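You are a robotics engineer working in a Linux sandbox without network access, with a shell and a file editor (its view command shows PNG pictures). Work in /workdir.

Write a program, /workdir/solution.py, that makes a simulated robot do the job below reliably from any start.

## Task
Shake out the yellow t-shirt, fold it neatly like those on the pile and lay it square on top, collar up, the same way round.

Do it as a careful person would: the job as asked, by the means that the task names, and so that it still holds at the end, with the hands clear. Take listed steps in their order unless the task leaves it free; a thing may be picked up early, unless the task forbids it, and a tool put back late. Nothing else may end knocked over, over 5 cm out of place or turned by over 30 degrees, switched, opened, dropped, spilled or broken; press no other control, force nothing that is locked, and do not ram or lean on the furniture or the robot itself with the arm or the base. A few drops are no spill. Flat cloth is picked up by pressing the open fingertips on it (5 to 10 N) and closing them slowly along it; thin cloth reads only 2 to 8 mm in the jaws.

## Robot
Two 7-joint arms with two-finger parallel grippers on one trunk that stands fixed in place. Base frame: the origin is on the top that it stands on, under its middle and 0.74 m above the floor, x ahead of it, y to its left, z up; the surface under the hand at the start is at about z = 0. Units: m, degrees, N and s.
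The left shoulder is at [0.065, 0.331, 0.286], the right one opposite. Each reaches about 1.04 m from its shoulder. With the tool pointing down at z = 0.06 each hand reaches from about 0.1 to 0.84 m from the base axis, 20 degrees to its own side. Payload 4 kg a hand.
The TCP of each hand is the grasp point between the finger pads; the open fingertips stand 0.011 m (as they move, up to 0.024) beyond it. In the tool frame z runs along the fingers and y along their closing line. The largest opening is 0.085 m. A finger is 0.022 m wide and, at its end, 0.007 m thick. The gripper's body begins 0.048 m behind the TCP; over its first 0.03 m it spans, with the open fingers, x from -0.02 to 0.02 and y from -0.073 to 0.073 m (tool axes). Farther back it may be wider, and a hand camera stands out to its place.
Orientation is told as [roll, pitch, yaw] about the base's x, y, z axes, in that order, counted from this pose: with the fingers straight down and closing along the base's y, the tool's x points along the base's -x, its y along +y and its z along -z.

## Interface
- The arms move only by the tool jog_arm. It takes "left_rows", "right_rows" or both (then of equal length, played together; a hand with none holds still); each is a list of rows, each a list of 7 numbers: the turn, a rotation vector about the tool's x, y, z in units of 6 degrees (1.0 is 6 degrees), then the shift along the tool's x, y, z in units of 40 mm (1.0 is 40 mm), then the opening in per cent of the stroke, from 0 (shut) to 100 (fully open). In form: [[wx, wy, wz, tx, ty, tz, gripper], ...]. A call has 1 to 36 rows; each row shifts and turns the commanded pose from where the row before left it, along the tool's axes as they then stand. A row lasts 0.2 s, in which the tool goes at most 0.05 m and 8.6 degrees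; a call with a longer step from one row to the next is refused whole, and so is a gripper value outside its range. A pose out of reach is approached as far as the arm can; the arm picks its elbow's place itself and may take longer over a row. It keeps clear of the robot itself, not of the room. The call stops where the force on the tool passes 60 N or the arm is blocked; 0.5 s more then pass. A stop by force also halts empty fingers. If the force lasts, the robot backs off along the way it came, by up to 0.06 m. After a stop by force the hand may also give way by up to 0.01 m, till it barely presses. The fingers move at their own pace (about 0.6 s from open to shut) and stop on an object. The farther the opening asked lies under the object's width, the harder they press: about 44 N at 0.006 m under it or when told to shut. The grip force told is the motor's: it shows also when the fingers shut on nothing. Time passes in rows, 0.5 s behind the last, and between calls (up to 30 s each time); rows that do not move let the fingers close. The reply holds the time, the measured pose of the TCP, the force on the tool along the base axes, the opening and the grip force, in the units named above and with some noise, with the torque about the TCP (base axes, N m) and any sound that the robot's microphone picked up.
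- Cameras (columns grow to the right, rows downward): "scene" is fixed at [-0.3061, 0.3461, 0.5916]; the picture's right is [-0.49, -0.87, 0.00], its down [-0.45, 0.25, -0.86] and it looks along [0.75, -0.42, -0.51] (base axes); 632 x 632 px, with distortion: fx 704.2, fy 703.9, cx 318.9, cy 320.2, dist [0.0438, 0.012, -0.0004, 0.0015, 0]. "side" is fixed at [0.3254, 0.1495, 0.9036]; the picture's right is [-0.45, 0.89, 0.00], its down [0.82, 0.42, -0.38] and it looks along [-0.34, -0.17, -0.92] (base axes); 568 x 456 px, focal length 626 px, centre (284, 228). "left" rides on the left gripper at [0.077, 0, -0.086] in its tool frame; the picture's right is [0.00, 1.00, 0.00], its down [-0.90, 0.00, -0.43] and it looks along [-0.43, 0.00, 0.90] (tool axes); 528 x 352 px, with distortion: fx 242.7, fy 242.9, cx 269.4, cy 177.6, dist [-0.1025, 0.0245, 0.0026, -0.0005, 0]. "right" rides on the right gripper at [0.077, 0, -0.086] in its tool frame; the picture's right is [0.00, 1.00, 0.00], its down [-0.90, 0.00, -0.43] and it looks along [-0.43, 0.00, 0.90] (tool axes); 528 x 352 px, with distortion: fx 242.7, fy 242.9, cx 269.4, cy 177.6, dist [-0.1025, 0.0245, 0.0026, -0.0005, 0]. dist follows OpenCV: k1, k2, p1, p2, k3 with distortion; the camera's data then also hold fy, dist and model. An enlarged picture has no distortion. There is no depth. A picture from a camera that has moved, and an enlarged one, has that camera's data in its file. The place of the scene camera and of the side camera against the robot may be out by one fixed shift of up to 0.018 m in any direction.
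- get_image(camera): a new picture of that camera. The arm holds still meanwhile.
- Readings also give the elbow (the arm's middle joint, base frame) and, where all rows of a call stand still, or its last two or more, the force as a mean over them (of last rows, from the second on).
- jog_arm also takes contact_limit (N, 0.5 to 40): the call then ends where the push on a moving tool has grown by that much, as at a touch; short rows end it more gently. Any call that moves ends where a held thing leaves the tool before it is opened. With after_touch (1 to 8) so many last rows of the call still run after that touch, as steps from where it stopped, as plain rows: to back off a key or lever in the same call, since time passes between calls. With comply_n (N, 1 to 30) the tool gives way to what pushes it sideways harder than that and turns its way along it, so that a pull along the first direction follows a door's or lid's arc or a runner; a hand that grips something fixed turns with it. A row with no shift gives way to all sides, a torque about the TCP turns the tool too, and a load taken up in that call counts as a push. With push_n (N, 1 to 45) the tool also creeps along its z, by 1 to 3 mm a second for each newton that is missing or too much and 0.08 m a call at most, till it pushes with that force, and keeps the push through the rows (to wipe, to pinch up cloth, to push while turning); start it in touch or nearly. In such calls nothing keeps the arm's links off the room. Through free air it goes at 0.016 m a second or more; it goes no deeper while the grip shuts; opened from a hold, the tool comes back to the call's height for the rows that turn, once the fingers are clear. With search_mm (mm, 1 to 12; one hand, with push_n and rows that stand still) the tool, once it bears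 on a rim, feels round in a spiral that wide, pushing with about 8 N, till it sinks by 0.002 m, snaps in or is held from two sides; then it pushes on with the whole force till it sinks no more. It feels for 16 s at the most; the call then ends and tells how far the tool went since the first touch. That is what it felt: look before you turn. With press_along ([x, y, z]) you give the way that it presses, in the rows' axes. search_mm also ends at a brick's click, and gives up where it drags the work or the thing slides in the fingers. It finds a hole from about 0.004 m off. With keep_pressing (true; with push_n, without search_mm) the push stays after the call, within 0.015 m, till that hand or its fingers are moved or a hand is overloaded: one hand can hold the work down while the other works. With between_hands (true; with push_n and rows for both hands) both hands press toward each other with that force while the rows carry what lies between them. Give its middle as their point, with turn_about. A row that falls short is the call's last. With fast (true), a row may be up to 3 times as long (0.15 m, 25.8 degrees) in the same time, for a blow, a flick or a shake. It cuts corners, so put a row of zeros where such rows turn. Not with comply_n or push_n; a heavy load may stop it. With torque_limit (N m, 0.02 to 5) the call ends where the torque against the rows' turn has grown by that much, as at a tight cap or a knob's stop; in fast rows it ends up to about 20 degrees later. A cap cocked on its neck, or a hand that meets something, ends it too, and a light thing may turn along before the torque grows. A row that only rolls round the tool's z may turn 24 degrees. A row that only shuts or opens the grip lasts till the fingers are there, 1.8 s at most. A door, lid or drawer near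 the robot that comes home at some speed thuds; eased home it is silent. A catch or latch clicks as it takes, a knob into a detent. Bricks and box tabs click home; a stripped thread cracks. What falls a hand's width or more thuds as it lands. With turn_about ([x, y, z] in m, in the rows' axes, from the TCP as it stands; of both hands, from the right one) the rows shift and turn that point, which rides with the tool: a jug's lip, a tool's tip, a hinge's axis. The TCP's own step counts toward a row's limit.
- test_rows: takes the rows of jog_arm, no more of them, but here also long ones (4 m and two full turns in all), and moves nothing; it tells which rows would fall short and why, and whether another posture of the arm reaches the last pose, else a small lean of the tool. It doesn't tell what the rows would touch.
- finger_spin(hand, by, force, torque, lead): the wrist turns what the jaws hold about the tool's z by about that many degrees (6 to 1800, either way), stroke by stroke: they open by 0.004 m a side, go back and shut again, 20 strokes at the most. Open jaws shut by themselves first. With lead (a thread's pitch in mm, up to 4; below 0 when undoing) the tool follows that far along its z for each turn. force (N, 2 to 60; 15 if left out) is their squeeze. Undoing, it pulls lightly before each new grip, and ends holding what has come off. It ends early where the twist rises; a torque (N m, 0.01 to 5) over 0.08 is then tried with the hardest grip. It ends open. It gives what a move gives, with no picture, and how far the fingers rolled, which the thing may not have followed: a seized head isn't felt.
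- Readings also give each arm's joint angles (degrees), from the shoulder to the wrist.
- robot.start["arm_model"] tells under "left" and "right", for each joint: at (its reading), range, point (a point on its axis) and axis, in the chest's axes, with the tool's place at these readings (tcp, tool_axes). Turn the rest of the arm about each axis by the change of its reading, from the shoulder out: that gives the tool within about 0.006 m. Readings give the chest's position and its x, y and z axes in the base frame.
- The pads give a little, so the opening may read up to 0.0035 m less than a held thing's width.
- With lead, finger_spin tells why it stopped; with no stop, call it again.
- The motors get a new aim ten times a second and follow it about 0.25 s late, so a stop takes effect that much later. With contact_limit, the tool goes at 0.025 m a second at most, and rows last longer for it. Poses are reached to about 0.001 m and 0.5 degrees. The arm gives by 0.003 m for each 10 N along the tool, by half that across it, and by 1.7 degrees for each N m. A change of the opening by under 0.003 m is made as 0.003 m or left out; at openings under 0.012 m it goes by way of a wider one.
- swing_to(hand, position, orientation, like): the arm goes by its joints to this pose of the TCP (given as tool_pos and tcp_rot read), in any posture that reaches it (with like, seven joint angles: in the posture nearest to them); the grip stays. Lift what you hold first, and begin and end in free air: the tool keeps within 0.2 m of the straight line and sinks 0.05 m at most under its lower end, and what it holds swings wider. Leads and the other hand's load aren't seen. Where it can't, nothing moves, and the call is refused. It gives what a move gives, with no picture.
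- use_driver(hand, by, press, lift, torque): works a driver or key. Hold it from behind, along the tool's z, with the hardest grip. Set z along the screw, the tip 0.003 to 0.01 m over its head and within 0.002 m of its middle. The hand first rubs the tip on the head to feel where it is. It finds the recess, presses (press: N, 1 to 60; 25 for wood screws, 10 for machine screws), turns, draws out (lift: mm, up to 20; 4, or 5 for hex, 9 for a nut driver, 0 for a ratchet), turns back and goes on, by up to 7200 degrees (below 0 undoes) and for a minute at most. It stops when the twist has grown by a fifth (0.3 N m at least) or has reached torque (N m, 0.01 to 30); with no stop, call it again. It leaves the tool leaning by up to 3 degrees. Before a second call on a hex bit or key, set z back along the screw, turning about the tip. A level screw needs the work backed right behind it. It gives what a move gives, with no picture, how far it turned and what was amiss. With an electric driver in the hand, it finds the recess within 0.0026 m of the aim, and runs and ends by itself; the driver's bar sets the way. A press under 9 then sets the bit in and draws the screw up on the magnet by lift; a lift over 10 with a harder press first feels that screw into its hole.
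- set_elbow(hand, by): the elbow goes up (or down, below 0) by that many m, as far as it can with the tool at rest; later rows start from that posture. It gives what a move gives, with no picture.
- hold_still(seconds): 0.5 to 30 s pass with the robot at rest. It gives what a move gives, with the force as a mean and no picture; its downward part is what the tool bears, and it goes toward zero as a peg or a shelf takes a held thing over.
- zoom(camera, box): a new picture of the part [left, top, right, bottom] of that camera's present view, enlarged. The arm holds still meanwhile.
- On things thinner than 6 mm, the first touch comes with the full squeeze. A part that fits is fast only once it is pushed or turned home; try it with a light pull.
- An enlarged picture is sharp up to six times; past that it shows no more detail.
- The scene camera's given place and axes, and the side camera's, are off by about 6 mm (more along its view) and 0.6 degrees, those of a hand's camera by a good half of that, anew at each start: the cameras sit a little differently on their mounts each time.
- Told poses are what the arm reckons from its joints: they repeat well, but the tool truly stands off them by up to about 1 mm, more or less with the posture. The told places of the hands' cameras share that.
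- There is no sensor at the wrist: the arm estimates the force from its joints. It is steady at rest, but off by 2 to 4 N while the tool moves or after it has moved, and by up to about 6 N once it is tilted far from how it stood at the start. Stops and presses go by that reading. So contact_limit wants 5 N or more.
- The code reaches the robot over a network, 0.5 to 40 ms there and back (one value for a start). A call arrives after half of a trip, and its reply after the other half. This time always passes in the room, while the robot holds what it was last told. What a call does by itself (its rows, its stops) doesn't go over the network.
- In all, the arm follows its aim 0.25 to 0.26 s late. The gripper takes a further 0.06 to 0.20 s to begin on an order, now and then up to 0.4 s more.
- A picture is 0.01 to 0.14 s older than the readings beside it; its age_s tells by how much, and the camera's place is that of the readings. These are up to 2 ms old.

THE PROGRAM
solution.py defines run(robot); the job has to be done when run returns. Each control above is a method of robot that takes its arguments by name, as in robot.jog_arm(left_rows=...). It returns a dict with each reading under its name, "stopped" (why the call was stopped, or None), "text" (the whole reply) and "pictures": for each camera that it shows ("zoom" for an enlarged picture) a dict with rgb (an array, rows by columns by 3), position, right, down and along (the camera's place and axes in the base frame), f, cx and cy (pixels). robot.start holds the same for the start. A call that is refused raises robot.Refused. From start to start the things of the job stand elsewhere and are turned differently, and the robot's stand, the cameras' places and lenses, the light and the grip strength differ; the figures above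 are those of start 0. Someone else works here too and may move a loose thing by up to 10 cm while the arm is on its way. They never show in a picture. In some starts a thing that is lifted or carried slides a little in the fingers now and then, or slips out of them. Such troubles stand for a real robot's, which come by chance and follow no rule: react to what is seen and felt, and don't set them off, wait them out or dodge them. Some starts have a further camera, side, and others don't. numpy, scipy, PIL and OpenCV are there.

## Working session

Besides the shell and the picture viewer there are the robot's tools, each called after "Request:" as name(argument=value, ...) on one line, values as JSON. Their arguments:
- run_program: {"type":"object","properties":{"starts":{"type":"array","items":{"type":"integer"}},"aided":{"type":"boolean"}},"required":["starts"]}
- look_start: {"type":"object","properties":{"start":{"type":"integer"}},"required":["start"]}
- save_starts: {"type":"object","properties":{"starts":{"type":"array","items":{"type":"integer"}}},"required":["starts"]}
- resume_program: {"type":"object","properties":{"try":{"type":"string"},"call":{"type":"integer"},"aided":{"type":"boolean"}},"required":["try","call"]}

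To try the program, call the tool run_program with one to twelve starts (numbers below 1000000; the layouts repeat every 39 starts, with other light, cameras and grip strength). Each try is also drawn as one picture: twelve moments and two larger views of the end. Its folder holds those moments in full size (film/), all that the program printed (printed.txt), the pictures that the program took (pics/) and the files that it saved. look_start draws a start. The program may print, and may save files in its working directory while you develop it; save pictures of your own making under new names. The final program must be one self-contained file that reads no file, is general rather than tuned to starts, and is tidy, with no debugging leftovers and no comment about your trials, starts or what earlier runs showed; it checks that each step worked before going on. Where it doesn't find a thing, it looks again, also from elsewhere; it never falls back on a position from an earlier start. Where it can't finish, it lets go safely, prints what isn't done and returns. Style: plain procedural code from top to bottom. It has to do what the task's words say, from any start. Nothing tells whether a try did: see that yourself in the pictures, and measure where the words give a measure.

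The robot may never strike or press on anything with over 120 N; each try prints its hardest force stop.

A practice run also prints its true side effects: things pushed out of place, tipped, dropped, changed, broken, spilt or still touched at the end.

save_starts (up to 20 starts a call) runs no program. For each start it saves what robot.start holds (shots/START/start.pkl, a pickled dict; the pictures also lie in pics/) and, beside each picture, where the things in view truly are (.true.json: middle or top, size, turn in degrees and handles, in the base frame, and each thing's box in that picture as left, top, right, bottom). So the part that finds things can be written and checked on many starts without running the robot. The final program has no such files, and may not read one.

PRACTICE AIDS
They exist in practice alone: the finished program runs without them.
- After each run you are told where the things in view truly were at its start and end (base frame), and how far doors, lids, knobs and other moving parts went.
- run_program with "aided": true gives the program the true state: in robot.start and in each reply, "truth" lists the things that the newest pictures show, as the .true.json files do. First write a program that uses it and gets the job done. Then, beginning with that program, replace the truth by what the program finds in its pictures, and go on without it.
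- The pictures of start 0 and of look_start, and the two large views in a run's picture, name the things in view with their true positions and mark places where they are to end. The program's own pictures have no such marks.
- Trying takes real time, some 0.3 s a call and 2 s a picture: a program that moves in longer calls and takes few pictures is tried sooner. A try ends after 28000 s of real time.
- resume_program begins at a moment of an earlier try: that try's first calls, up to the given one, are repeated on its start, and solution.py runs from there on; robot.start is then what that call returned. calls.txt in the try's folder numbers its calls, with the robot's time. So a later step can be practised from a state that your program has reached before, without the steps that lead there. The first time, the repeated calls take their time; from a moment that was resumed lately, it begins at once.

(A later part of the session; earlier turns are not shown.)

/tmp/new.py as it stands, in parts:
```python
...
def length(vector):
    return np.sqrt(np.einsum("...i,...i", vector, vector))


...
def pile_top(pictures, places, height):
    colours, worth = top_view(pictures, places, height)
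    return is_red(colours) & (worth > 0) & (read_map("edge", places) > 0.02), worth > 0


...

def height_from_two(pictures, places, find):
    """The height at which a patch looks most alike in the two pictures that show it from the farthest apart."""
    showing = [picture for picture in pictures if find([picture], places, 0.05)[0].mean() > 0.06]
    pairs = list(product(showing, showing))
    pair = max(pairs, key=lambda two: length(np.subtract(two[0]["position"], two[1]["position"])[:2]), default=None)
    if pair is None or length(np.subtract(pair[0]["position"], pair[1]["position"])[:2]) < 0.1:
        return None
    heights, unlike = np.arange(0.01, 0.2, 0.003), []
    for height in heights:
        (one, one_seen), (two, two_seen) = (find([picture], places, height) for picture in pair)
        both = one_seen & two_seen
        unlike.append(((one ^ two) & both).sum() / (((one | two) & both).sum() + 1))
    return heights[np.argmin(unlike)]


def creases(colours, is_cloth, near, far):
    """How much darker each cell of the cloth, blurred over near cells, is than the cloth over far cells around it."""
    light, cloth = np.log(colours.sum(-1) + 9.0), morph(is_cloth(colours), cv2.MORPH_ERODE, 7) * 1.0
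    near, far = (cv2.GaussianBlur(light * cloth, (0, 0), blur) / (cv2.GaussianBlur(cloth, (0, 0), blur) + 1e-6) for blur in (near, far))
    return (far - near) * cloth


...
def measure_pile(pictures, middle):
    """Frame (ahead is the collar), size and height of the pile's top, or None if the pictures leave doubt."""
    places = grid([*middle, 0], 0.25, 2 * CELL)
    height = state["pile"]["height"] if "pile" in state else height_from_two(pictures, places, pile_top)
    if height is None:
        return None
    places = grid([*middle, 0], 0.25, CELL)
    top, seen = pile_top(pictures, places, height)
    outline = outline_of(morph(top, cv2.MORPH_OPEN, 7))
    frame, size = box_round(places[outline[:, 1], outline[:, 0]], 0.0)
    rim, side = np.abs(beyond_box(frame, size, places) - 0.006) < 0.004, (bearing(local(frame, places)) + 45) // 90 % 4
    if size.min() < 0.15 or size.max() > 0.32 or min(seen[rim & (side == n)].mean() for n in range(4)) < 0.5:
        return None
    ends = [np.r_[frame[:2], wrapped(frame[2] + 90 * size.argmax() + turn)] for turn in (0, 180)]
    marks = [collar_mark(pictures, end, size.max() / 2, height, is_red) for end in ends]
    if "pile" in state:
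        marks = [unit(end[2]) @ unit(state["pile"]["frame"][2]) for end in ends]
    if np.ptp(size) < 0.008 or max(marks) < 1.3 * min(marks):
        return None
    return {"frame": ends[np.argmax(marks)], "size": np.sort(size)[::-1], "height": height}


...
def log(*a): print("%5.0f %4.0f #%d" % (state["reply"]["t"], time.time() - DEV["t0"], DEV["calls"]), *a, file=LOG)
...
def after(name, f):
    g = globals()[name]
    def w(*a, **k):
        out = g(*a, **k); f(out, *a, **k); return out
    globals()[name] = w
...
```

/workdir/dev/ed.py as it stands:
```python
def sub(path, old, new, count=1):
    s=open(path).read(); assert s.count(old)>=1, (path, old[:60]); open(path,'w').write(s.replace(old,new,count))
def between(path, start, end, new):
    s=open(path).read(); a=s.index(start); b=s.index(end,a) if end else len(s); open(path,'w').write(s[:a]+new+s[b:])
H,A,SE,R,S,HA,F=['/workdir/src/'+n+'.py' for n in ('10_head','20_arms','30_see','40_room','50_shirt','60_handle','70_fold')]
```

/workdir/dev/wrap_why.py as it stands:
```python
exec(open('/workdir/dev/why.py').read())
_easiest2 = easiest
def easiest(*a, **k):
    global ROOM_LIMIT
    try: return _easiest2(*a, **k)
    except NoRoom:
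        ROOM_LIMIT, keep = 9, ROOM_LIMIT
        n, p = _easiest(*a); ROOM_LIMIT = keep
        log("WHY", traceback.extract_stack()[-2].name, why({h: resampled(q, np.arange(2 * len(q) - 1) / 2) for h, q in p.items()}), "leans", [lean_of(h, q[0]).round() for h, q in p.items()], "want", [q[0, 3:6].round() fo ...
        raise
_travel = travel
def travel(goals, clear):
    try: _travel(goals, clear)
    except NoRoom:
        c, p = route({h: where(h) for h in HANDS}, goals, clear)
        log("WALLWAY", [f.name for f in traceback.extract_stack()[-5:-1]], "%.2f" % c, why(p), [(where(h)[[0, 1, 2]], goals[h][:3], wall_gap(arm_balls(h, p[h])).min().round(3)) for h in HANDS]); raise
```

```bash
cd /workdir; cat src/50_shirt.py src/60_handle.py
```

```text
# ---------------------------------------------------------------- seeing the shirt

LENGTH, HALF_WIDTH, ARMPIT, SLEEVE_END = 0.475, 0.17, 0.27, np.array([0.365, 0.265])  # a flat shirt, from its hem's middle
HALF_BODY = np.vstack([np.linspace([0, 0.02], [0, 0.14], 5), np.linspace([0.03, HALF_WIDTH], [0.39, HALF_WIDTH], 13),
                       np.linspace([0.43, 0.15], [0.466, 0.07], 5), [[0.465, 0.015]]])
BODY = np.vstack([HALF_BODY, HALF_BODY * [1, -1]])  # points round it, without the sleeves
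FLAT = [[0, -1], [1, 1]]  # the least and the most that it may reach ahead and to the left
FRINGE = 0.004  # an outline runs this far outside the cloth


def shirt_patch(pictures, places, height, gaps):
    colours, worth = top_view(pictures, places, height)
    mask = morph(is_yellow(colours), cv2.MORPH_DILATE, 5) & is_yellow(colours, 0.225) & (read_map("edge", places) > -0.01)
    mask = morph(mask, cv2.MORPH_CLOSE, gaps)
    outline = outline_of(morph(mask, cv2.MORPH_OPEN, 3))
    return colours, worth, outline, filled(outline, mask.shape)


def look_at_shirt(expected, height=0.004):
    """A top view of the whole shirt; it is looked for at the expected places first."""
    pictures = []
    for _ in range(5):
        pictures = cover(expected, pictures)
        _, worth, _, patch = shirt_patch(pictures, ROOM, height, 3)
        if patch.sum() * ROOM_CELL ** 2 < 0.004:
            expected = ROOM[(state["free"] > 0.03) & (worth < 0.6)]
        elif np.mean(worth[morph(patch, cv2.MORPH_DILATE, 5) & (state["free"] > 0.05)] < 0.3) > 0.003:
            expected = ROOM[morph(patch, cv2.MORPH_DILATE, 11) & (state["free"] > 0.03)]
        else:
            break
    if patch.sum() * ROOM_CELL ** 2 < 0.004:
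        raise Trouble("the yellow shirt was not found")
    places = grid([*ROOM[patch].mean(0), 0], 0.45, CELL)
    colours, _, outline, mask = shirt_patch(pictures, places, height, 7)
    state["expected"] = ROOM[morph(patch, cv2.MORPH_DILATE, 7)]
    return {"pictures": pictures, "places": places, "colours": colours, "mask": mask, "height": height,
            "outline": places[outline[:, 1], outline[:, 0]], "depth": depth_inside(mask, CELL), "area": mask.sum() * CELL ** 2}


def depth_at(view, places):
    """How far inside the shirt's outline these places lie."""
    cells = (places - view["places"][0, 0]) / CELL
    return map_coordinates(view["depth"], [cells[..., 1], cells[..., 0]], order=1, mode="nearest")


def has_moved(view, hand):
    """Whether a new picture from this hand disagrees with the top view."""
    places = view["places"][::2, ::2]
    colours, worth = top_view([snap(hand)], places, view["height"])
    depth, yellow = depth_at(view, places), is_yellow(colours)
    red, _, blue = tints(colours)
    wrong = (worth > 0.5) & (yellow & (depth < -0.035) | (blue > red) & (depth > 0.02)) & (read_map("edge", places) > 0)
    return morph(wrong, cv2.MORPH_OPEN, 3).sum() * (2 * CELL) ** 2 > 0.0015


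def cloth_share(view, place):
    """How much of the table round a place the shirt covers: a quarter at a square corner, a half at an edge."""
    return view["mask"][length(view["places"] - place) < 0.05].mean()


def chest_print(view):
    """The middle of the print on the chest, or None if it is not in sight."""
    red, green, blue = tints(view["colours"])
    printed = (view["depth"] > 0.008) & (green > red) & (green > blue + 0.08)
    return view["places"][printed].mean(0) if printed.sum() * CELL ** 2 > 0.00015 else None


def far_ends(view):
    """The two points of the outline that lie farthest apart."""
    points = view["outline"][::2]
    return points[list(np.unravel_index(length(points[:, None] - points).argmax(), (len(points),) * 2))]


def tip_grip(view, tip):
    """Where to pinch a tip of the shirt, deeper after each miss, and the bearing of the jaws across it."""
    near = view["places"][view["mask"] & (length(view["places"] - tip) < 0.045)]
    inward = direction(near.mean(0) - tip)
    return tip + (0.022 + 0.012 * (state["misses"] % 4)) * inward, bearing(inward) + 90


def corners_of(view, sharpness):
    """The points at which the hull of the outline turns by at least this many degrees."""
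    outline, ways = view["outline"], unit(np.arange(0, 360, 5))
    hull, corners = outline[(outline @ ways.T).argmax(0)], []
    near = length(hull[:, None] - hull) < 0.03
    while 5 * near.sum(1).max() >= sharpness:
        group = near[near.sum(1).argmax()]
        corners.append(outline[(outline @ ways[group].sum(0)).argmax()])
        near = near & ~group & ~group[:, None]
    return corners


def edges(view, corners):
    """Each two of the corners, the left one first, with the frame between them that looks into the shirt."""
    for ends in map(np.array, permutations(corners, 2)):
        frame = np.r_[ends.mean(0), bearing(ends[1] - ends[0]) + 90]
        if local(frame, view["outline"])[:, 0].mean() > 0:
            yield ends, frame


def stitch_mark(view, frame, width):
    """How clearly a line of stitches runs just inside an edge."""
    places = placed(frame, lattice(np.arange(-20, 60) / 1000, np.linspace(-0.42, 0.42, 160) * width)).reshape(80, 160, 2)
    light = np.log(top_view(view["pictures"], places, view["height"])[0].sum(-1) + 9.0)
    light = cv2.GaussianBlur(light, (0, 0), sigmaX=6, sigmaY=1.2)
    ridge = np.minimum(light[:-12], light[12:]) - light[6:-6]
    return np.median((ridge * (np.abs(depth_at(view, places[6:-6]) - 0.019) < 0.009)).max(0))


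def find_hem(view):
    """Corners and frame of the straight, stitched edge that is as long as a hem, or None."""
    best, hem = 0.0, None
    for corners, frame in edges(view, corners_of(view, 30)):
        width, bow = length(corners[1] - corners[0]), np.abs(depth_at(view, np.linspace(*corners, 20))).max()
        mark = 0.3 * (view["area"] - 0.09) + np.clip(stitch_mark(view, frame, width), 0, 0.06) / 2
        mark -= abs(width - 2 * HALF_WIDTH + 0.005) + over(bow - 0.01)
        mark -= 0.4 * over(max(cloth_share(view, corner) for corner in corners) - 0.33)
        if mark > best:
            best, hem = mark, (corners, frame)
    return hem


def fresh_holds(view):
    """Pairs of sharp corners, far apart and with little cloth beyond them, other than those last held; the best first."""
    def worth(edge):
        corners, frame = edge
        return length(corners[1] - corners[0]) - 2 * over(-local(frame, view["outline"])[:, 0].min() - 0.125)

    for sharpness in (55, 38):
        fresh = [edge for edge in edges(view, corners_of(view, sharpness))
                 if local(state["laid"], edge[0])[:, 0].max() > 0.08 and worth(edge) > 0.3]
        if fresh:
            break
    return [edge[0] for edge in sorted(fresh, key=worth, reverse=True)]


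def sleeve_ends(view, hem):
    """The points of the outline that lie farthest out to the right and to the left, away from the hem."""
    return view["outline"][(view["outline"] @ unit(hem[2] + np.array([-60, 60])).T).argmax(0)]


def sleeve_reach(view, frame):
    """How far the left and the right sleeve reach out from the shirt's middle."""
    outline = local(frame, view["outline"])
    return (outline[outline[:, 0] > ARMPIT - 0.05, 1:] * [1, -1]).max(0) - FRINGE


def sides_of(view, frame):
    """Where the near and right, and the far and left side of a folded shirt run in a frame."""
    outline = local(frame, view["outline"])
    share = (outline - (outline.min(0) + outline.max(0)) / 2) / np.ptp(outline, axis=0)
    facing = np.c_[-share, share].argmax(1)
    return np.reshape([np.median(outline[facing == side, side % 2]) for side in range(4)], (2, 2))


def fit_shape(view, frame, limits):
    """The frame near this one in which the body, folded back to the limits, best fits the outline; and the worst misfit."""
    shape = np.clip(BODY, *limits)
    sleeve = (shape[:, 0] > ARMPIT) & (np.abs(shape[:, 1]) == HALF_WIDTH)
    for step in (0.02, 0.006, 0.002, 0.0007):
        frames = frame + lattice(*[np.arange(-5, 6)] * 3) * [step, step, 200 * step]
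        depth = depth_at(view, placed(frames, shape)) - FRINGE
        misfit = np.where(sleeve, over(-depth), np.abs(depth))
        best = np.sum(misfit ** 2, -1).argmin()
        frame = frames[best]
    return frame, misfit[best].max()


# ---------------------------------------------------------------- taking and leaving cloth

BITE, SWEEP, DRAG = 0.03, 0.035, 0.08  # grip inside an edge; stroke on letting go; how far laid cloth is drawn taut
EDGE_SLOPE = 4.0  # at an edge the fingers point into the cloth, so that the outer one scrapes along the table
ONE_LAYER, TWO_LAYERS = 0.0008, 0.0019  # the least that the jaws read on them


def holds(hand, least=ONE_LAYER):
    return state["opening"][hand] == 0 and state["reply"][hand + "_grip_width"] > least


def check_hold(hands):
    if not all(holds(hand) for hand in hands):
        raise Trouble("the cloth is not in the fingers")


def pinch(paths, opening, least=ONE_LAYER, outward=(0.0, 0.0), view=None):
    """Pinch the cloth where the paths begin. With outward, the inner finger stays and the outer one sweeps in."""
    def stage(above, gap):
        half, stages = gap / 200 * STROKE, {}
        for hand, path in paths.items():
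            jaws = unit(path[0, 5] + 90)
            pose = changed(path[0], half * (jaws @ outward) * jaws, opening=gap)
            dip = np.abs(unit(pose[5] + np.array([90, 0])) @ np.radians(lean_of(hand, pose))) @ [0.7 * half, 0.008]
            stages[hand] = changed(pose, height=pose[2] + above + dip)
        return stages

    go_to({hand: np.vstack([stage(0.12, opening)[hand], path]) for hand, path in paths.items()})
    if view is not None and has_moved(view, next(iter(paths))):
        raise Trouble("the shirt has been moved")
    closing = [stage(-0.001 + 0.0002 * (n % 2), gap) for n, gap in enumerate(np.linspace(opening, 0, 6)[1:])]
    move(stage(0.008, opening), stage(-0.001, opening), stage(-0.0012, opening), *closing, stage(-0.0005, 0))
    if not all(holds(hand, least) for hand in paths):
        state["misses"] += 1
        move(*[stage(0.002, gap) for gap in np.linspace(0, opening, 4)[1:]], stage(0.003, opening), stage(0.12, opening))
        raise Trouble("the fingers did not get hold of the cloth")
    state["misses"] = 0


def release(hands, onward):
    """Open while going on a little, so that the inner finger strokes the held edge flat, and rise."""
    stages = np.c_[np.outer([0.05, 0.25, 0.5, 0.75, 1, 1], onward), [0, 0, 0, 0, 0, 0.1], np.zeros((6, 3)), [25, 50, 50, 50, 50, 50]]
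    paths = eased({hand: where(hand) + stages for hand in hands})
    move(*[{hand: path[n] for hand, path in paths.items()} for n in range(6)])


def shake(hands, stroke):
    now = {hand: where(hand) for hand in hands}
    move(*[{hand: now[hand] + np.r_[np.multiply(stroke, way), 0, 0, 0, 0] for hand in hands} for way in (1, -1, 1, -1, 0, 0, 0)],
         pace=0.14, fast=True)
    check_hold(hands)


def open_up(hand):
    now = where(hand)
    move(*[{hand: changed(now, height=now[2] + 0.002 * n, opening=60)} for n in range(1, 5)],
         {hand: changed(now, height=max(now[2] + 0.01, 0.18), opening=60)})


def let_go():
    """Put down whatever is still held, in a line or else where it hangs, and take the hands up."""
    for attempt in range(4):
        aloft = [hand for hand in HANDS if holds(hand) and where(hand)[2] > 0.16][:1]
        try:
            for hand in HANDS:
                if hand not in aloft or attempt == 3:
                    open_up(hand)
            if aloft and attempt < 2:
                lay_in_line(aloft[0])
            elif aloft and attempt == 2:
                move({aloft[0]: changed(where(aloft[0]), height=0.15)})
                open_up(aloft[0])
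            return
        except Trouble as trouble:
            print("while letting go:", trouble)


# ---------------------------------------------------------------- spreading the shirt out

TIP_TURNS = np.array([0, -30, 30, -60, 60, 90])  # how the jaws may stand off square to a tip


def free_frames(footprint, most, least=200):
    """Frames in which a footprint has the most room on the table, if possible ahead of the trunk, and what each costs."""
    spots = ROOM[::2, ::2].reshape(-1, 2)
    spots = spots[(clutter(spots[:, None]) == 0) & (length(spots - [0.2, 0]) < 0.6)]
    frames = joined(spots[:, None].repeat(36, 1), np.arange(-180.0, 180.0, 10.0)).reshape(-1, 3)
    places = placed(frames, footprint)
    cost = clutter(places) + 0.3 * over(-places[..., 0]).max(-1)
    for frame in state["dead ends"]:
        cost += 0.1 * (length((frames - frame)[:, :2]) < 0.12) * (np.abs(wrapped(frames[:, 2] - frame[2])) < 35)
    good = np.flatnonzero(cost <= np.sort(cost)[:least][-1] + 0.02)
    good = state["dice"].permutation(good)[:most]
    return frames[good], cost[good]


def grip_cost(frames, points, turn=0.0):
    """Cost of pinching the cloth at one or two points of each frame, with the jaws turned this far from its bearing."""
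    return job_cost([poses(placed(frames, [point]), 0.0, frames[:, 2:] + turn) for point in points])


def lay_in_line(hand):
    """Hang the shirt from one hand, shake it and lay it down in a line, so that its lowest tip lies clear."""
    frames, cost = free_frames(lattice(np.arange(-0.04, 0.56, 0.07), [-0.08, 0, 0.08]), 900)
    ahead, heights = np.array([[0.55, 0.62], [0.64, 0.6], [0.58, 0.5], [0.45, 0.375], [0.32, 0.25], [0.16, 0.135], [0, 0.025], [-SWEEP, 0.025]]).T
    paths = poses(placed(frames, np.c_[ahead, 0 * ahead]), heights, frames[:, 2:])
    number, paths = easiest([{hand: paths}], 2 * cost + 5 * grip_cost(frames, [[0, 0], [0.55, 0]], 90))
    frame, path = frames[number], paths[hand]
    move({hand: changed(where(hand), height=max(where(hand)[2], 0.25))})
    go_to({hand: path}, 0.35)
    shake([hand], (0, 0, 0.05))
    state["holds"].append("tip")
    state["laid"], state["expected"] = frame, placed(frame, lattice(np.arange(-0.05, 0.56, 0.04), np.linspace(-0.1, 0.1, 5)))
    move({hand: path[1:-1]})
    release([hand], -SWEEP * unit(frame[2]))


def take_tip(view):
    """Pinch the end of the shirt that hung lowest when it was last held; tell with which hand."""
    outline = view["outline"]
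    away = local(state["laid"], outline)[:, 0] if state["holds"] else length(outline - outline.mean(0))
    numbers = np.arange(away.argmax() % 12, len(away), 12)
    grips = [tip_grip(view, tip) for tip in outline[numbers]]
    paths = np.array([poses(place, ground(place) + np.array([0, 0.15]), jaws + TIP_TURNS[:, None]) for place, jaws in grips])
    paths = easiest(share_out([paths.reshape(-1, 2, 7)]), (0.001 * np.abs(TIP_TURNS) - 8 * away[numbers, None]).ravel())[1]
    pinch(paths, 50)
    return next(iter(paths))


def across_of(vector):
    """Bearing from the right hand to the left one, counted so that the arms don't cross between two of them."""
    return (bearing(vector) + 90) % 360 - 90


def lay_line(hang):
    """How far ahead in a frame and how high the hands are as they lay down a shirt that hangs this far."""
    ahead = BITE + np.array([hang / 2, hang + DRAG, hang + DRAG - 0.04, hang - 0.08, hang / 2, hang / 4, 0, -SWEEP])
    return ahead, np.array([hang + 0.1, hang + 0.04, hang - 0.04, hang - 0.08, hang / 2, hang / 4, 0.012, 0.012])


def lay_cost(frames, gap, hang):
    ahead, heights = np.array(lay_line(hang))[:, [0, 1, 4, 5, 7]]
    return job_cost([poses(placed(frames, lattice(ahead, [side * gap / 2])), heights, frames[:, 2:]) for side in (1, -1)])


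def laying(frames, left, right, side, gap, hang, slope=0.0):
    """Paths that lift two grips, pass the place for shaking and lay the shirt down in each of the frames.

    The left hand ends on this side of the frames, the hands this far apart; the shirt hangs down this far.
    """
    middle, before, apart = (left[0] + right[0]) / 2, across_of(left[0] - right[0]), length(left[0] - right[0])
    ahead, heights = lay_line(hang)
    lay, share = placed(frames, lattice(ahead, [0])), np.r_[0, 0, 0.5, np.ones(8)]
    middles = np.concatenate([middle + share[:3, None] * (lay[:, :1] - middle), lay], 1)
    turn = share * (across_of(unit(frames[:, 2:] + 90 * side)) - before)
    halves = unit(before + turn) * np.r_[apart, [min(apart, gap) - 0.025] * 2, [gap] * 8][:, None] / 2
    return {hand: poses(middles + SIDE[hand] * halves, np.r_[ground(place) + np.array([0, 0.14]), 0.34, heights], jaws + turn, 0.0, slope * (1 - share))
            for hand, (place, jaws) in zip(HANDS, (left, right))}


def spaced(paths, gap):
    """The paths of both hands, this far apart."""
    across = (paths["left"] - paths["right"])[:, :2]
    return {hand: changed(path, SIDE[hand] * (gap * direction(across) - across) / 2) for hand, path in paths.items()}


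def stretch(most):
    """Draw the hands apart until the cloth is taut, or this far at most; tell how far apart they may then be."""
    across = (where("left") - where("right"))[:2]
    move({hand: changed(where(hand), SIDE[hand] * (most * direction(across) - across) / 2) for hand in HANDS}, contact_limit=5)
    check_hold(HANDS)
    return length((where("left") - where("right"))[:2]) - 0.012


def shake_and_lay(paths, frame, hang):
    """Lift what the hands hold, stretch it, shake it out and lay it down in the frame."""
    slack, planned = length(paths["left"][2:4, :2] - paths["right"][2:4, :2])
    state["laid"], state["expected"] = frame, placed(frame, lattice(np.arange(-0.02, hang + 0.07, 0.04), np.linspace(-0.27, 0.27, 13)))
    move({hand: path[1:4] for hand, path in spaced(paths, slack).items()})
    paths = eased(spaced({hand: path[3:] for hand, path in paths.items()}, stretch(planned + 0.03)))
    move({hand: path[0] for hand, path in paths.items()})
    shake(HANDS, np.r_[0.04 * unit(frame[2]), 0.02])
    move({hand: path[1:-1] for hand, path in paths.items()})
    check_hold(HANDS)
    release(HANDS, -SWEEP * unit(frame[2]))


def turned_grips(grips):
    """The left and the right hand's grips on two tips, with the jaws turned as far as it takes to reach both."""
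    turns = lattice(TIP_TURNS, TIP_TURNS)
    paths = {hand: poses(place, ground(place), jaws + turns[:, [n]]) for n, (hand, (place, jaws)) in enumerate(zip(HANDS, grips))}
    cost = np.min([cost[:, 0] for _, cost in turnings(paths)], 0) + 0.0002 * np.abs(turns).sum(-1)
    return [(place, jaws + turn) for (place, jaws), turn in zip(grips, turns[cost.argmin()])]


def lay_by_tips(view, tips, faces, hang):
    """Shake the shirt out by two points of its outline, the left one first, and lay it where it can be taken again.

    Of the faces allowed, 1 keeps the same side up and -1 turns the shirt over.
    """
    grips = [tip_grip(view, tip) for tip in tips]
    gap = min(length(grips[0][0] - grips[1][0]) + 0.06, 0.55 if state["holds"][-1] == "tip" else 0.49)
    footprint = np.vstack([lattice([0, 0.05, 0.1], np.linspace(-gap / 2, gap / 2, 9)),
                           lattice(np.linspace(0.16, hang, 4), np.linspace(-0.15, 0.15, 5))])
    frames, cost = free_frames(footprint, 1000, 1000)
    cost += burden(lay_cost(frames, gap, hang)[:, None])
    if state["holds"][-1] == "tip":
        cost += sum(5 * grip_cost(frames, [[0, side * gap / 2], [0.3, -side * 0.1]], 90) for side in (1, -1))
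    else:
        cost += 10 * grip_cost(frames, [[0.36, 0.16], [0.36, -0.16]])
    frames, cost = frames[np.argsort(cost)[:250]], np.sort(cost)[:250]
    holds = {order: turned_grips(grips[::order]) for order in (1, -1)}
    number, paths = easiest([laying(frames, *holds[order], order * face, gap, hang) for order in holds for face in faces], cost)
    pinch(paths, 50)
    state["holds"].append("tips")
    shake_and_lay(paths, frames[number], hang)


def lay_by_hem(view, corners, hem):
    """Shake the shirt out by the corners of its hem and lay it, the same side up, where it can be folded."""
    deeper = 0.006 * (state["misses"] % 3)
    grips = [(placed(np.r_[corner, hem[2]], [[BITE + deeper, -side * (0.02 + deeper)]])[0], hem[2])
             for corner, side in zip(corners, (1, -1))]
    frames, cost = state["flat places"]
    number, paths = easiest([laying(frames, *grips[::order], order, 0.3, LENGTH - BITE, EDGE_SLOPE) for order in (1, -1)], cost)
    pinch(paths, 50, TWO_LAYERS, -unit(hem[2]), view)
    state["holds"].append("hem")
    shake_and_lay(paths, frames[number], LENGTH - BITE)


def ready_to_fold(view):
    """The shirt's frame if it was laid by its hem and lies flat on its front, else None."""
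    if state["holds"][-1:] != ["hem"] or chest_print(view) is not None:
        return None
    frame, misfit = fit_shape(view, state["laid"], FLAT)
    flat = misfit < min(0.012 + 0.002 * state["holds"].count("hem"), 0.02)
    sleeves_out = sleeve_reach(view, frame).min() > HALF_WIDTH + 0.012
    return frame if flat and (sleeves_out or state["holds"].count("hem") > 2) else None


def choices(view):
    """The ways to take the shirt and lay it anew, each a function with its arguments, the most promising first."""
    done, faces = state["holds"], (1,) if chest_print(view) is None else (-1,)
    if len(done) < 2 or "tip" not in done[-9:]:
        return
    if done[-1] == "tip":
        if length(np.subtract(*far_ends(view))) > 0.46 or done[-3:] == ["tip"] * 3:
            yield from ((lay_by_tips, (far_ends(view), (1, -1), hang)) for hang in (0.38, 0.33))
        return
    hem = find_hem(view) if view["area"] > 0.115 else None
    if hem is None:
        for tips in fresh_holds(view)[:2] if done[-4:] != ["tips"] * 4 else ():
            yield from ((lay_by_tips, (tips, faces, 0.38)), (lay_by_tips, (tips, (1, -1), 0.34)))
        return
    if done[-1] != "hem" and faces == (1,):
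        yield lay_by_hem, hem
    yield lay_by_tips, (sleeve_ends(view, hem[1]), faces, 0.38)
    yield lay_by_tips, (hem[0], faces, LENGTH - BITE)
    yield lay_by_tips, (hem[0], (1, -1), LENGTH - BITE)


def lay_anew(view, skip):
    """Take the shirt by the best hold, but for the first few, that the arms have room for; shake it and lay it down."""
    for lay, arguments in list(choices(view))[skip:]:
        try:
            return lay(view, *arguments)
        except NoRoom:
            state["dead ends"].append(state["laid"])
    lay_in_line(take_tip(view))


def spread_out():
    """Hang and lay the shirt until it has been shaken and lies flat on its front; give its view and frame."""
    failures = 0
    while state["reply"]["t"] < TIME_LIMIT and failures < 10:
        try:
            view = look_at_shirt(state["expected"])
            frame = ready_to_fold(view)
            if frame is not None:
                return view, frame
            lay_anew(view, failures // 2)
            failures = 0
        except Trouble as trouble:
            print("trying again:", trouble)
            failures += 1
            let_go()
    raise Trouble("the shirt could not be spread out")
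```

```bash
cd /workdir; cat src/70_fold.py; cat dev/wrap.py dev/mocks.sh
```

```text
# ---------------------------------------------------------------- folding

SHOULDERS, HEM_GOAL, TAKE_UP = 0.459, 0.43, 0.006  # from the hem: the shoulders, and where it comes to lie; cloth lost in a fold
TAPER = 0.008  # the lower half is folded this much narrower at each side, so that it hides under the chest
PARCEL_SLOPE, ALL_LAYERS = 10.0, 0.005

# Ways to carry the folded shirt: the turn that makes its held end the near one, the grips across that end,
# and how far inside it the fingers are when they take it and when they leave it.
BY_CLOSED_END = {"turn": 0, "grips": (0.08, -0.08), "bite": 0.05, "inset": 0.035}
BY_COLLAR = {"turn": 180, "grips": (0.0,), "bite": 0.062, "inset": 0.063}


def leaning_apart(paths):
    """Tilt two hands that work close together so that their wrists stand farther apart than their fingers."""
    apart = paths[0][..., :2] - paths[-1][..., :2]
    for path, sign in zip(paths, (-1, 1)):
        path[..., 3:5] += sign * 7 * direction(apart) * (length(apart) < 0.22)[..., None]
    return paths


def folding(frames, starts, ends, turns, layers, shares=np.linspace(0, 1, 9)):
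    """For each grip a path over an arc from its start to its end, both given in the frames, with its jaws turned so far."""
    paths = []
    for start, end, turn in zip(starts, ends, turns):
        places = placed(frames, start + (1 - np.cos(np.pi * shares))[:, None] / 2 * (end - start))
        heights = 0.4 * length(end - start) * np.sin(np.pi * shares) + layers * shares
        paths.append(poses(places, heights, frames[:, 2:] + bearing(end - start) + turn, 0.0, EDGE_SLOPE * (1 - shares)))
    return leaning_apart(paths)


def side_fold(points, side, bite=BITE, turn=0):
    """Starts, ends and turns of the grips that fold one side in, inside the hem's corner and the sleeve's end."""
    starts = np.array(points) - [0, side * bite]
    hinges = state["pile"]["size"][1] / 2 + TAKE_UP - np.array([TAPER, 0])
    return starts, np.c_[starts[:, 0], 2 * side * hinges - starts[:, 1]], (0, turn)


def hem_fold(hem, right, left, bite=BITE, inset=0.025):
    """Starts, ends and turns of the grips that bring the hem up to the shoulders."""
    starts = np.array([[hem + bite, left - inset], [hem + bite, right + inset]])
    return starts, starts * [-1, 1] + [hem + HEM_GOAL, 0], (0, 0)


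def carrying(frames, parcel, hold):
    """Ways to lift a parcel of this length, whose near end lies at the frames, and to lay it on the pile the other way up.

    It hangs beyond the pile and is drawn back over the edge, which keeps its free end stretched out.
    """
    pile, arc, hang = state["pile"], np.radians([70, 50, 30, 0]), parcel - hold["bite"]
    top, edge, radius, goal = pile["height"] + RIM, pile["size"][0] / 2 + RIM, hang - 0.015, pile["frame"] + [0, 0, hold["turn"]]
    ahead = np.r_[edge + 0.05, edge + 0.04, edge - radius * np.cos(arc), hold["inset"] - parcel / 2]
    heights = np.r_[0, 0.08, hang, top + np.r_[[hang + 0.06] * 4, radius, np.maximum(radius * np.sin(arc), 0.03), 0.02]]
    lift, lay = placed(frames, np.add([[0, 0], [0.02, 0], [0.7 * hang, 0]], [hold["bite"], 0])), placed(goal, np.c_[ahead, 0 * ahead])
    share, aloft = np.r_[0, 0, 0, 0.25, 0.5, 0.75, np.ones(7)], np.r_[0, 0.5, np.ones(11)]
    between = lift[:, -1:] + share[3:6, None] * (lay[0] - lift[:, -1:])
    middles, ways = np.concatenate([lift, between, np.broadcast_to(lay, (len(frames), 7, 2))], 1), []
    for more in (0, 360, -360):
        jaws = frames[:, 2:] + share * (wrapped(goal[2] - frames[:, 2:] - 180) + more)
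        across = (1 + 0.04 * aloft[:, None]) * unit(jaws + 90)
        ways.append(leaning_apart([poses(middles + grip * across, heights, jaws, 0.0, PARCEL_SLOPE * (1 - aloft)) for grip in hold["grips"]]))
    return ways


def flat_cost(frames, footprint, carried):
    """Cost of laying the shirt down by its hem in each of the frames, of folding it there and of taking it off."""
    half = state["pile"]["size"][1] / 2
    folds = [side_fold([[0.022, side * HALF_WIDTH], [SLEEVE_END[0], side * 0.22]], side, 0.015) for side in (1, -1)]
    jobs = [folding(frames, *fold, 0.014, np.array([0.0, 1.0])) for fold in folds + [hem_fold(0.0, -half, half, 0.015)]]
    carries = carrying(joined(placed(frames, [[HEM_GOAL / 2, 0]])[:, 0], frames[:, 2]), SHOULDERS / 2, BY_CLOSED_END)
    carry = np.min([job_cost(paths) for paths in carries], 0) if carried else job_cost([path[:, :1] for path in carries[0]])
    carry = np.minimum(carry, ROOM_LIMIT + grip_cost(frames, [[SHOULDERS - BY_COLLAR["bite"], 0]]))
    sleeves = cramped(placed(frames, lattice(SLEEVE_END[:1], [-0.32, -0.27, 0.27, 0.32]))).sum(-1)
    short = cramped(placed(frames, footprint)).max(-1)
    costs = [3 * short + 12 * over(short - 0.022), lay_cost(frames, 0.3, LENGTH - BITE), *map(job_cost, jobs)]
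    return burden(np.transpose(costs)) + burden(carry[:, None]) + 3 * sleeves


def best_each_way(frames, cost, count):
    """For each twelfth of a turn, so many of the cheapest frames that look that way."""
    frames = frames[np.argsort(cost)]
    return np.vstack([frames[frames[:, 2] % 360 // 30 == way][:count] for way in range(12)])


def flat_places():
    """Frames in which the flat shirt has room and both hands can fold it and carry it off, and what each costs."""
    footprint = np.vstack([lattice(np.linspace(-0.01, LENGTH - 0.03, 10), np.linspace(-HALF_WIDTH, HALF_WIDTH, 12)),
                           lattice([0.28], [-0.2, 0.2]), lattice(SLEEVE_END[:1], [-0.22, 0.22]), lattice([LENGTH - 0.01], [-0.05, 0.05])])
    frames = free_frames(footprint, 2000, 2500)[0]
    for nudge in (0.02, 0.012, 0.007, 0.004):
        frames = best_each_way(frames, flat_cost(frames, footprint, False), 5)
        frames = np.vstack([frames] + [frames + state["dice"].normal(0, nudge, frames.shape) * [1, 1, 300] for _ in range(8)])
    frames = best_each_way(frames, flat_cost(frames, footprint, False), 8)
    return frames, 2 * flat_cost(frames, footprint, True)


def fold_over(view, frame, folds, layers):
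    """Make the best of some folds; the later ones are the worse."""
    paths = np.concatenate([folding(frame[None], *fold, layers) for fold in folds], 1)
    number, paths = easiest(share_out(list(paths)), 0.3 * np.arange(len(folds)), any_tilt=True)
    onward = direction(np.subtract(*placed(frame, [folds[number][1][0], folds[number][0][0]])))
    pinch(paths, 52, TWO_LAYERS, -onward, view)
    move({hand: path[1:] for hand, path in paths.items()}, pace=0.035)
    check_hold(HANDS)
    release(HANDS, SWEEP * onward)


def fold_side(view, frame, side):
    """Turn one side in; a sleeve whose end is hard to get at is taken farther in."""
    outline, bite = local(frame, view["outline"]), BITE + 0.006 * (state["misses"] % 3)
    hem, sleeve = (max(outline[np.abs(outline[:, 0] - at) < within], key=lambda point: side * point[1])
                   for at, within in ((0.03, 0.015), (SLEEVE_END[0], 0.08)))
    sleeves = [sleeve] + [[0.35, side * min(side * sleeve[1], reach)] for reach in (0.23, 0.2)]
    fold_over(view, frame, [side_fold([[0.022, hem[1]], sleeve], side, bite, turn) for turn in (0, 90) for sleeve in sleeves], 0.014)


def fold_hem(view, frame):
    outline, bite = local(frame, view["outline"]), BITE + 0.006 * (state["misses"] % 3)
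    lower = outline[outline[:, 0] < 0.06]
    hem = np.median(lower[np.abs(lower[:, 1]) < 0.09, 0])
    fold_over(view, frame, [hem_fold(hem, lower[:, 1].min(), lower[:, 1].max(), bite, inset) for inset in (0.025, 0.014)], 0.022)


def carry_plan(view, frame, hold):
    """The paths that take the parcel onto the pile; a single hand goes round its own foot."""
    frame = frame + [0, 0, hold["turn"]]
    (near, right), (far, left) = sides_of(view, frame)
    ways = carrying(np.r_[placed(frame, [[near, (left + right) / 2]])[0], frame[2]][None], far - near, hold)
    if len(hold["grips"]) == 2:
        paths = easiest(sum(map(share_out, ways), []))[1]
    else:
        paths = easiest([{hand: np.array([np.vstack([path[:3], arc[1:], path[7:]]) for arc in arcs(hand, path[2], path[6], path[3, 2])])}
                         for ((path,),) in ways for hand in HANDS], 0.3 * PULLS)[1]
    try:
        return easiest([{hand: evenly_rolled(hand, path)[None] for hand, path in paths.items()}])[1]
    except NoRoom:
        return paths


def evenly_rolled(hand, path):
    """The path with the sideways lean of its end all along, so that the fingers don't twist the cloth that they hold."""
    path, across = np.array(path), unit(path[:, 5])
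    roll = np.sum(lean_of(hand, path) * across, -1)
    path[:, 3:5] = lean_of(hand, path) + (roll[-3:].mean() - roll)[:, None] * across
    return path


def stroke(lines, above, openings, jaws):
    """Draw the fingertips along the best of some lines in the pile's frame, this far above its top; the later are the worse."""
    pile = state["pile"]
    shares, heights = np.r_[0, np.linspace(0, 1, 5), 1], pile["height"] + RIM + above + np.r_[0.1, np.zeros(5), 0.08]
    paths = np.array([poses(placed(pile["frame"], start + shares[:, None] * np.subtract(end, start)), heights, pile["frame"][2] + turn,
                            np.interp(shares, [0, 1], openings)) for start, end in lines for turn in jaws])
    (hand, path), = easiest(share_out([paths]), 0.3 * np.repeat(np.arange(len(lines)), len(jaws)))[1].items()
    path[:, 2] += 0.00015 * length(lean_of(hand, path))
    go_to({hand: path}, 0.2)
    move(*[{hand: pose} for pose in path], pace=0.025)


def smooth_out():
    """Brush back the corners that fell onto the chest while the parcel hung from one hand, and spread its closed end."""
    brushes = [([([-0.04, -0.02 * side], [reach, 0.9 * reach * side]) for reach in (0.11, 0.09, 0.07)], 0.035, (0, 0), (0, 45, 90, 135))
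               for side in (1, -1)]
    for job in brushes + [([([at, 0], [at, 0]) for at in (-0.075, -0.055)], 0.012, (0, 80), (90,))]:
        try:
            stroke(*job)
        except NoRoom as trouble:
            print("a stroke is left out:", trouble)


def stack(view, frame):
    """Carry the parcel onto the pile: by its closed end, or by its collar where only one hand gets there."""
    find_pile([])
    try:
        hold, paths = BY_CLOSED_END, carry_plan(view, frame, BY_CLOSED_END)
    except NoRoom:
        hold, paths = BY_COLLAR, carry_plan(view, frame, BY_COLLAR)
    pinch(paths, 85, ALL_LAYERS, -unit(frame[2] + hold["turn"]), view)
    move({hand: path[1:3] for hand, path in paths.items()}, {hand: path[3:-6] for hand, path in paths.items()}, pace=0.035)
    check_hold(paths)
    state["expected"] = ROOM[length(ROOM - state["pile"]["frame"][:2]) < 0.17]
    move({hand: path[-6:] for hand, path in paths.items()}, pace=0.025)
    release(paths, -0.002 * unit(state["pile"]["frame"][2] + hold["turn"]))
    if hold is BY_COLLAR:
        smooth_out()


def fold_and_stack(view, frame):
    """Fold both sides and then the lower half onto the shirt's back, checking each fold, and stack the parcel."""
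    half = (state["pile"]["size"][1] - TAPER) / 2
    shapes = [FLAT, [[0, -1], [1, half]], [[0, -half], [1, half]], [[HEM_GOAL / 2, -half], [1, half]]]
    made = 0
    for _ in range(10):
        try:
            if made == 3:
                return stack(view, frame)
            if made == 2:
                fold_hem(view, frame)
            else:
                fold_side(view, frame, 1 - 2 * made)
        except Trouble as trouble:
            print("trying again:", trouble)
            let_go()
        view = look_at_shirt(state["expected"], 0.008 + 0.002 * made)
        fits = [fit_shape(view, frame, shape) for shape in shapes[made:made + 2]]
        best = np.argmin([misfit for _, misfit in fits])
        (frame, misfit), made = fits[best], made + best
        if misfit > (0.032 if made == 3 else 0.025):
            break
    raise Trouble("the shirt could not be folded and stacked")


def check_stack():
    """Make sure that the shirt lies square on the pile, with its chest up and its collar at the right end."""
    pile = state["pile"]
    for brush in (True, False):
        view = look_at_shirt(state["expected"], pile["height"] + 0.015)
        sides, outline, mark = sides_of(view, pile["frame"]), local(pile["frame"], view["outline"]), chest_print(view)
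        if mark is None or length(local(pile["frame"], mark) - [-0.04, 0]) > 0.04:
            raise Trouble("the collar does not show in the middle on top")
        if length(lattice(*sides.T)[:, None] - outline).min(1).max() < 0.04:
            break
        if not brush:
            raise Trouble("a corner of the shirt is turned over")
        smooth_out()
    if np.abs(sides - [[-0.5], [0.5]] * pile["size"]).max() > 0.022 or np.abs(sides[1] - sides[0] - pile["size"]).max() > 0.026:
        raise Trouble("the shirt does not lie square on the pile")
    if np.max([sides[0] - outline.min(0), outline.max(0) - sides[1]]) > 0.018:
        raise Trouble("a part of the shirt sticks out")


# ---------------------------------------------------------------- the job

def get_bearings():
    """Learn where the table, the pile and the shirt are, and where there is room for folding."""
    pictures = survey()
    map_table(pictures)
    find_pile(pictures)
    feel_pile()
    find_pile([])
    state["expected"] = ROOM[morph(shirt_patch(pictures, ROOM, 0.03, 3)[3], cv2.MORPH_DILATE, 7)]
    state["flat places"] = flat_places()


def run(robot):
    state.update(robot=robot, reply=robot.start, model=robot.start["arm_model"], opening=dict.fromkeys(HANDS, 100.0),
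                 dice=np.random.default_rng(0), misses=0)
    state["dead ends"] = []
    for _ in range(6):
        state["holds"] = []
        try:
            if "flat places" not in state:
                get_bearings()
            fold_and_stack(*spread_out())
            check_stack()
            print("The yellow shirt lies folded on the pile.")
            return
        except Trouble as trouble:
            print("not done:", trouble)
            let_go()
        if state["reply"]["t"] > TIME_LIMIT:
            break
    print("The job is not done: the yellow shirt does not lie neatly folded on the pile.")


# ================================================================ DEV ONLY
import os, pickle, time, traceback
np.set_printoptions(precision=3, suppress=True, linewidth=220)
START = int(os.getcwd().split("start")[-1])
LOG = open("log.txt", "w", buffering=1)
DEV = {"n": 0, "t0": time.time(), "calls": 0, "truth": {}, "zooms": [], "limit": 560}
def log(*a): print("%5.0f %4.0f #%d" % (state["reply"]["t"], time.time() - DEV["t0"], DEV["calls"]), *a, file=LOG)
_print = print
def print(*a, **k):
    if "file" in k: return _print(*a, **k)
    log("PRINT", *a); _print(*a)
def tee(): return DEV["truth"].get("yellow t-shirt")
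class Spy:
    def __init__(s, r):
        s.r = r; s.start = r.start; s.Refused = r.Refused; s.seen(r.start)
    def seen(s, rep):
        for t in rep.get("truth") or []: DEV["truth"][t["name"]] = t
    def __getattr__(s, name):
        def call(**k):
            if state["reply"]["t"] > DEV["limit"] or os.path.exists("/workdir/STOP"): raise SystemError("too long")
            try: rep = getattr(s.r, name)(**k)
            except s.Refused as e: log("REFUSED", name, e); raise
            DEV["calls"] += 1; s.seen(rep)
            if name == "set_elbow": log("set_elbow", k["hand"])
            if rep.get("stopped") and "contact_limit" not in k: log("STOPPED", name, rep["stopped"], [(rep.get(h + "_tool_pos"), rep.get(h + "_wrist_force")) for h in HANDS])
            elif "short" in rep.get("text", "") or "thud" in rep.get("text", ""): log("TEXT", name, " | ".join(l for l in rep["text"].split("\n") if not l.startswith(("left_", "right_", "chest", "t:", "truth")))[:500], hands_text(HANDS, rep))
            return rep
        return call
def hands_text(hs=HANDS, r=None):
    if r: return " ".join("%s%s q%s" % (h[0], r.get(h + "_tool_pos"), r.get(h + "_joint angles")) for h in hs)
    r = state["reply"]
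    return " ".join("%s%s F%s w%.1f/%.0f e%.2f" % (h[0], where(h)[[0, 1, 2, 5]], r[h + "_wrist_force"], 1000 * r[h + "_grip_width"], r[h + "_grip_force"], length(arm_balls(h, where(h))[3] - r[h + "_elbow"])) for h in hs)
def after(name, f):
    g = globals()[name]
    def w(*a, **k):
        out = g(*a, **k); f(out, *a, **k); return out
    globals()[name] = w
def before(name, f):
    g = globals()[name]
    def w(*a, **k):
        f(*a, **k); return g(*a, **k)
    globals()[name] = w
def slim(ps): return [dict(p, open=np.uint8(np.minimum(p["open"], 255))) for p in ps]
def save_view(view, *a):
    DEV["n"] += 1; t = tee()
    keep = {k: state.get(k) for k in ("pile", "laid", "holds", "misses", "expected", "flat places", "opening", "model", "dice", "azimuths", "dead ends", "waiting")}
    pickle.dump(dict(pictures=slim(view["pictures"]), middle=view["places"].mean((0, 1)), height=view["height"], truth=dict(DEV["truth"]), tag=DEV.get("tag"), call=DEV["calls"],
                     room={k: np.float32(state[k]) for k in ("edge", "wall", "free", "unseen")}, pile=state["pile"], keep=keep), open("view%02d.pkl" % DEV["n"], "wb"))
    log("VIEW", DEV["n"], DEV.get("tag"), len(view["pictures"]), "area %.3f" % (view["mask"].sum() * CELL ** 2), t and (np.array(t["own_corners"])[:, :2].tolist(), t["neck"], t["lies_open"], t["top_z"]))
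    DEV["tag"] = "again"
after("look_at_shirt", save_view)
def tagger(name):
    def f(out, *a, **k): DEV["tag"] = name; log("DONE", name)
    after(name, f)
for _n in ("lay_in_line", "lay_by_tips", "lay_by_hem", "fold_side", "fold_hem", "stack"): tagger(_n)
after("pinch", lambda out, paths, *a, **k: log("pinched", hands_text(paths)))
after("stretch", lambda out, m: log("stretched %.3f" % out, hands_text()))
after("find_pile", lambda out, *a: log("pile", state["pile"], {k: v for k, v in (DEV["truth"].get("folded red t-shirt") or {}).items() if k in ("centre", "yaw")}))
after("map_table", lambda out, *a: log("azimuths", state["azimuths"]))
after("feel_pile", lambda out: log("felt", state["pile"]["height"]))
after("collar_mark", lambda out, *a: log("mark %.3f" % out))
after("sleeve_reach", lambda out, *a: log("reach", out))
after("chest_print", lambda out, *a: log("print", out))
after("swing", lambda out, h, p: state["reply"]["t"] > 45 and log("swing", h))
after("fit_shape", lambda out, v, f, l: log("fit", np.round(l, 3).tolist(), out[0], "%.3f" % out[1]))
after("sides_of", lambda out, v, f: log("sides", out.ravel(), "size", out[1] - out[0]))
after("find_hem", lambda out, v: log("hem", out and (out[0].ravel(), "%.3f" % length(out[0][0] - out[0][1]))))
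after("has_moved", lambda out, *a: out and log("HAS MOVED"))
_easiest = easiest
def easiest(*a, **k):
    try: out = _easiest(*a, **k)
    except NoRoom: log("NO ROOM", traceback.extract_stack()[-2].name); raise
    log("plan", traceback.extract_stack()[-2].name, pose_costs(out[1]).round(2)); return out
before("check_hold", lambda hands, *a: all(holds(h, *a) for h in hands) or log("NOT HELD", hands_text(hands)))
before("release", lambda hands, *a, **k: log("release", hands_text(hands)))
before("let_go", lambda: log("let go", hands_text()))
_move = move
def move(*steps, **k):
    _move(*steps, **k)
    if len(steps) == 9: log("closed", hands_text(steps[0]))
def restore(path):
    d = pickle.load(open(path, "rb")); state.update(d["room"]); state.update(d["keep"]); state["unseen"] = state["unseen"] > 0
    for p in d["pictures"]: p["open"] = np.float32(p["open"])
    places = grid([*d["middle"], 0], 0.45, CELL); colours, _, outline, mask = shirt_patch(d["pictures"], places, d["height"], 7)
    return {"pictures": d["pictures"], "places": places, "colours": colours, "mask": mask, "height": d["height"], "outline": places[outline[:, 1], outline[:, 0]], "depth": depth_inside(mask, CELL), "area": mask.sum() * CELL ** 2}
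_run = run
def run(robot):
    state["reply"] = robot.start
    try: (globals().get("dev_run") or _run)(Spy(robot))
    except BaseException as e:
        log("CRASH", traceback.format_exc()); _print("CRASH", repr(e))
    log("TRUTH", tee()); log("END")
#!/bin/bash
# mocks.sh STARTS... : two at a time, short summary
printf "%s\n" "$@" | SOL=/tmp/new.py xargs -P 2 -I{} sh -c 'python3 /workdir/dev/mock.py {} > /tmp/mock_{}.txt 2>&1'
for s in "$@"; do d=/tmp/mock_start$s; echo $s $(grep -E "DONE|WHY|CRASH|PRINT" $d/log.txt | awk '{print $4 $5}' | sed 's/DONElay_in_line/L/;s/DONElay_by_tips/T/;s/DONElay_by_hem/H/;s/DONEfold_side/s/;s/DONEfold_hem/h/;s/DONEstack/K/;s/WHYlay_by_tips/(t)/;s/WHYlay_by_hem/(h)/;s/WHYfold_over/(f)/;s/WHYcarry_plan/(c)/;s/CRASH.*/!/;s/PRINTThe/./;s/PRINTtrying/?/' | tr -d '\n') $(grep -c "MOCK" /tmp/mock_$s.txt) $(grep -E "CRASH" /tmp/mock_$s.txt | grep -v "too long") $(tail -1 /tmp/mock_$s.txt); done
```

```bash
cd /workdir; python3 - <<'E'
exec(open('/workdir/dev/ed.py').read())
s=open(R).read()
a=s.index('def height_from_two'); b=s.index('def creases')
s=s[:a]+'''def pile_height(pictures, places):
    """The height at which the pictures agree best on the pile's top, or None if they all show it from one place."""
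    showing = [picture for picture in pictures if pile_top([picture], places, 0.05)[0].mean() > 0.06]
    if not showing or length(np.ptp([picture["position"][:2] for picture in showing], axis=0)) < 0.1:
        return None
    heights, alike = np.arange(0.01, 0.2, 0.003), []
    for height in heights:
        red, seen = np.sum([pile_top([picture], places, height) for picture in showing], 0)
        agreeing, differing = np.sum(red * (red - 1)), 2 * np.sum(red * (seen - red))
        alike.append(agreeing / (agreeing + differing + 200))
    return heights[np.argmax(alike)] if max(alike) > 0.6 else None


'''+s[b:]
s=s.replace('height_from_two(pictures, places, pile_top)','pile_height(pictures, places)')
open(R,'w').write(s)
E
cat >> dev/wrap.py <<'E'
after("pile_height", lambda out, p, pl: log("pile_height", out, len(p)))
E
cat src/*.py dev/wrap.py dev/wrap_why.py > /tmp/new.py; dev/mocks.sh 3 9 27 19; grep -hE "pile_height|felt| pile " /tmp/mock_start{3,9,27,19}/log.txt | cut -c1-200
```

```text
3 LLTTHssh(c)K. 7 sim time 484 holding 149 real 80
9 LLTTHssh(c)K. 5 sim time 373 holding 124 real 77
27 LLTTHssh(c)K. 1 sim time 404 holding 130 real 78
19 LLTTHsshK. 0 sim time 288 holding 110 real 73
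   46    5 #21 pile_height 0.055000000000000014 12
   46    5 #21 pile {'frame': array([ -0.16,  -0.23, -45.  ]), 'size': array([0.226, 0.204]), 'height': np.float64(0.055000000000000014)} {}
   52    5 #25 felt 0.047497829059655584
   54    6 #27 pile {'frame': array([ -0.158,  -0.231, -45.   ]), 'size': array([0.231, 0.206]), 'height': np.float64(0.047497829059655584)} {}
  376   71 #153 pile {'frame': array([ -0.16,  -0.23, -45.  ]), 'size': array([0.231, 0.206]), 'height': np.float64(0.047497829059655584)} {}
   45    3 #19 pile_height None 10
   51    5 #22 pile_height 0.05800000000000002 13
   51    5 #22 pile {'frame': array([ -0.16,  -0.5 , -45.  ]), 'size': array([0.226, 0.201]), 'height': np.float64(0.05800000000000002)} {}
   56    6 #26 felt 0.049004544720528516
   57    6 #28 pile {'frame': array([ -0.159,  -0.499, -45.   ]), 'size': array([0.229, 0.206]), 'height': np.float64(0.049004544720528516)} {}
  284   69 #128 pile {'frame': array([ -0.161,  -0.5  , -45.   ]), 'size': array([0.231, 0.205]), 'height': np.float64(0.049004544720528516)} {}
   38    3 #17 pile_height 0.055000000000000014 10
   38    4 #17 pile {'frame': array([ -0.28,  -0.04, -90.  ]), 'size': array([0.228, 0.202]), 'height': np.float64(0.055000000000000014)} {}
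   45    4 #21 felt 0.04750000654800921
   47    5 #23 pile {'frame': array([ -0.278,  -0.04 , -90.   ]), 'size': array([0.23 , 0.206]), 'height': np.float64(0.04750000654800921)} {}
  347   70 #143 pile {'frame': array([ -0.278,  -0.04 , -90.   ]), 'size': array([0.23 , 0.206]), 'height': np.float64(0.04750000654800921)} {}
   36    4 #17 pile_height 0.055000000000000014 10
   36    4 #17 pile {'frame': array([ 0.297, -0.27 ,  0.   ]), 'size': array([0.226, 0.202]), 'height': np.float64(0.055000000000000014)} {}
   42    4 #21 felt 0.047500302698073975
   44    5 #23 pile {'frame': array([ 0.295, -0.27 ,  0.   ]), 'size': array([0.23 , 0.206]), 'height': np.float64(0.047500302698073975)} {}
  260   70 #123 pile {'frame': array([ 0.295, -0.27 ,  0.   ]), 'size': array([0.23 , 0.206]), 'height': np.float64(0.047500302698073975)} {}
```

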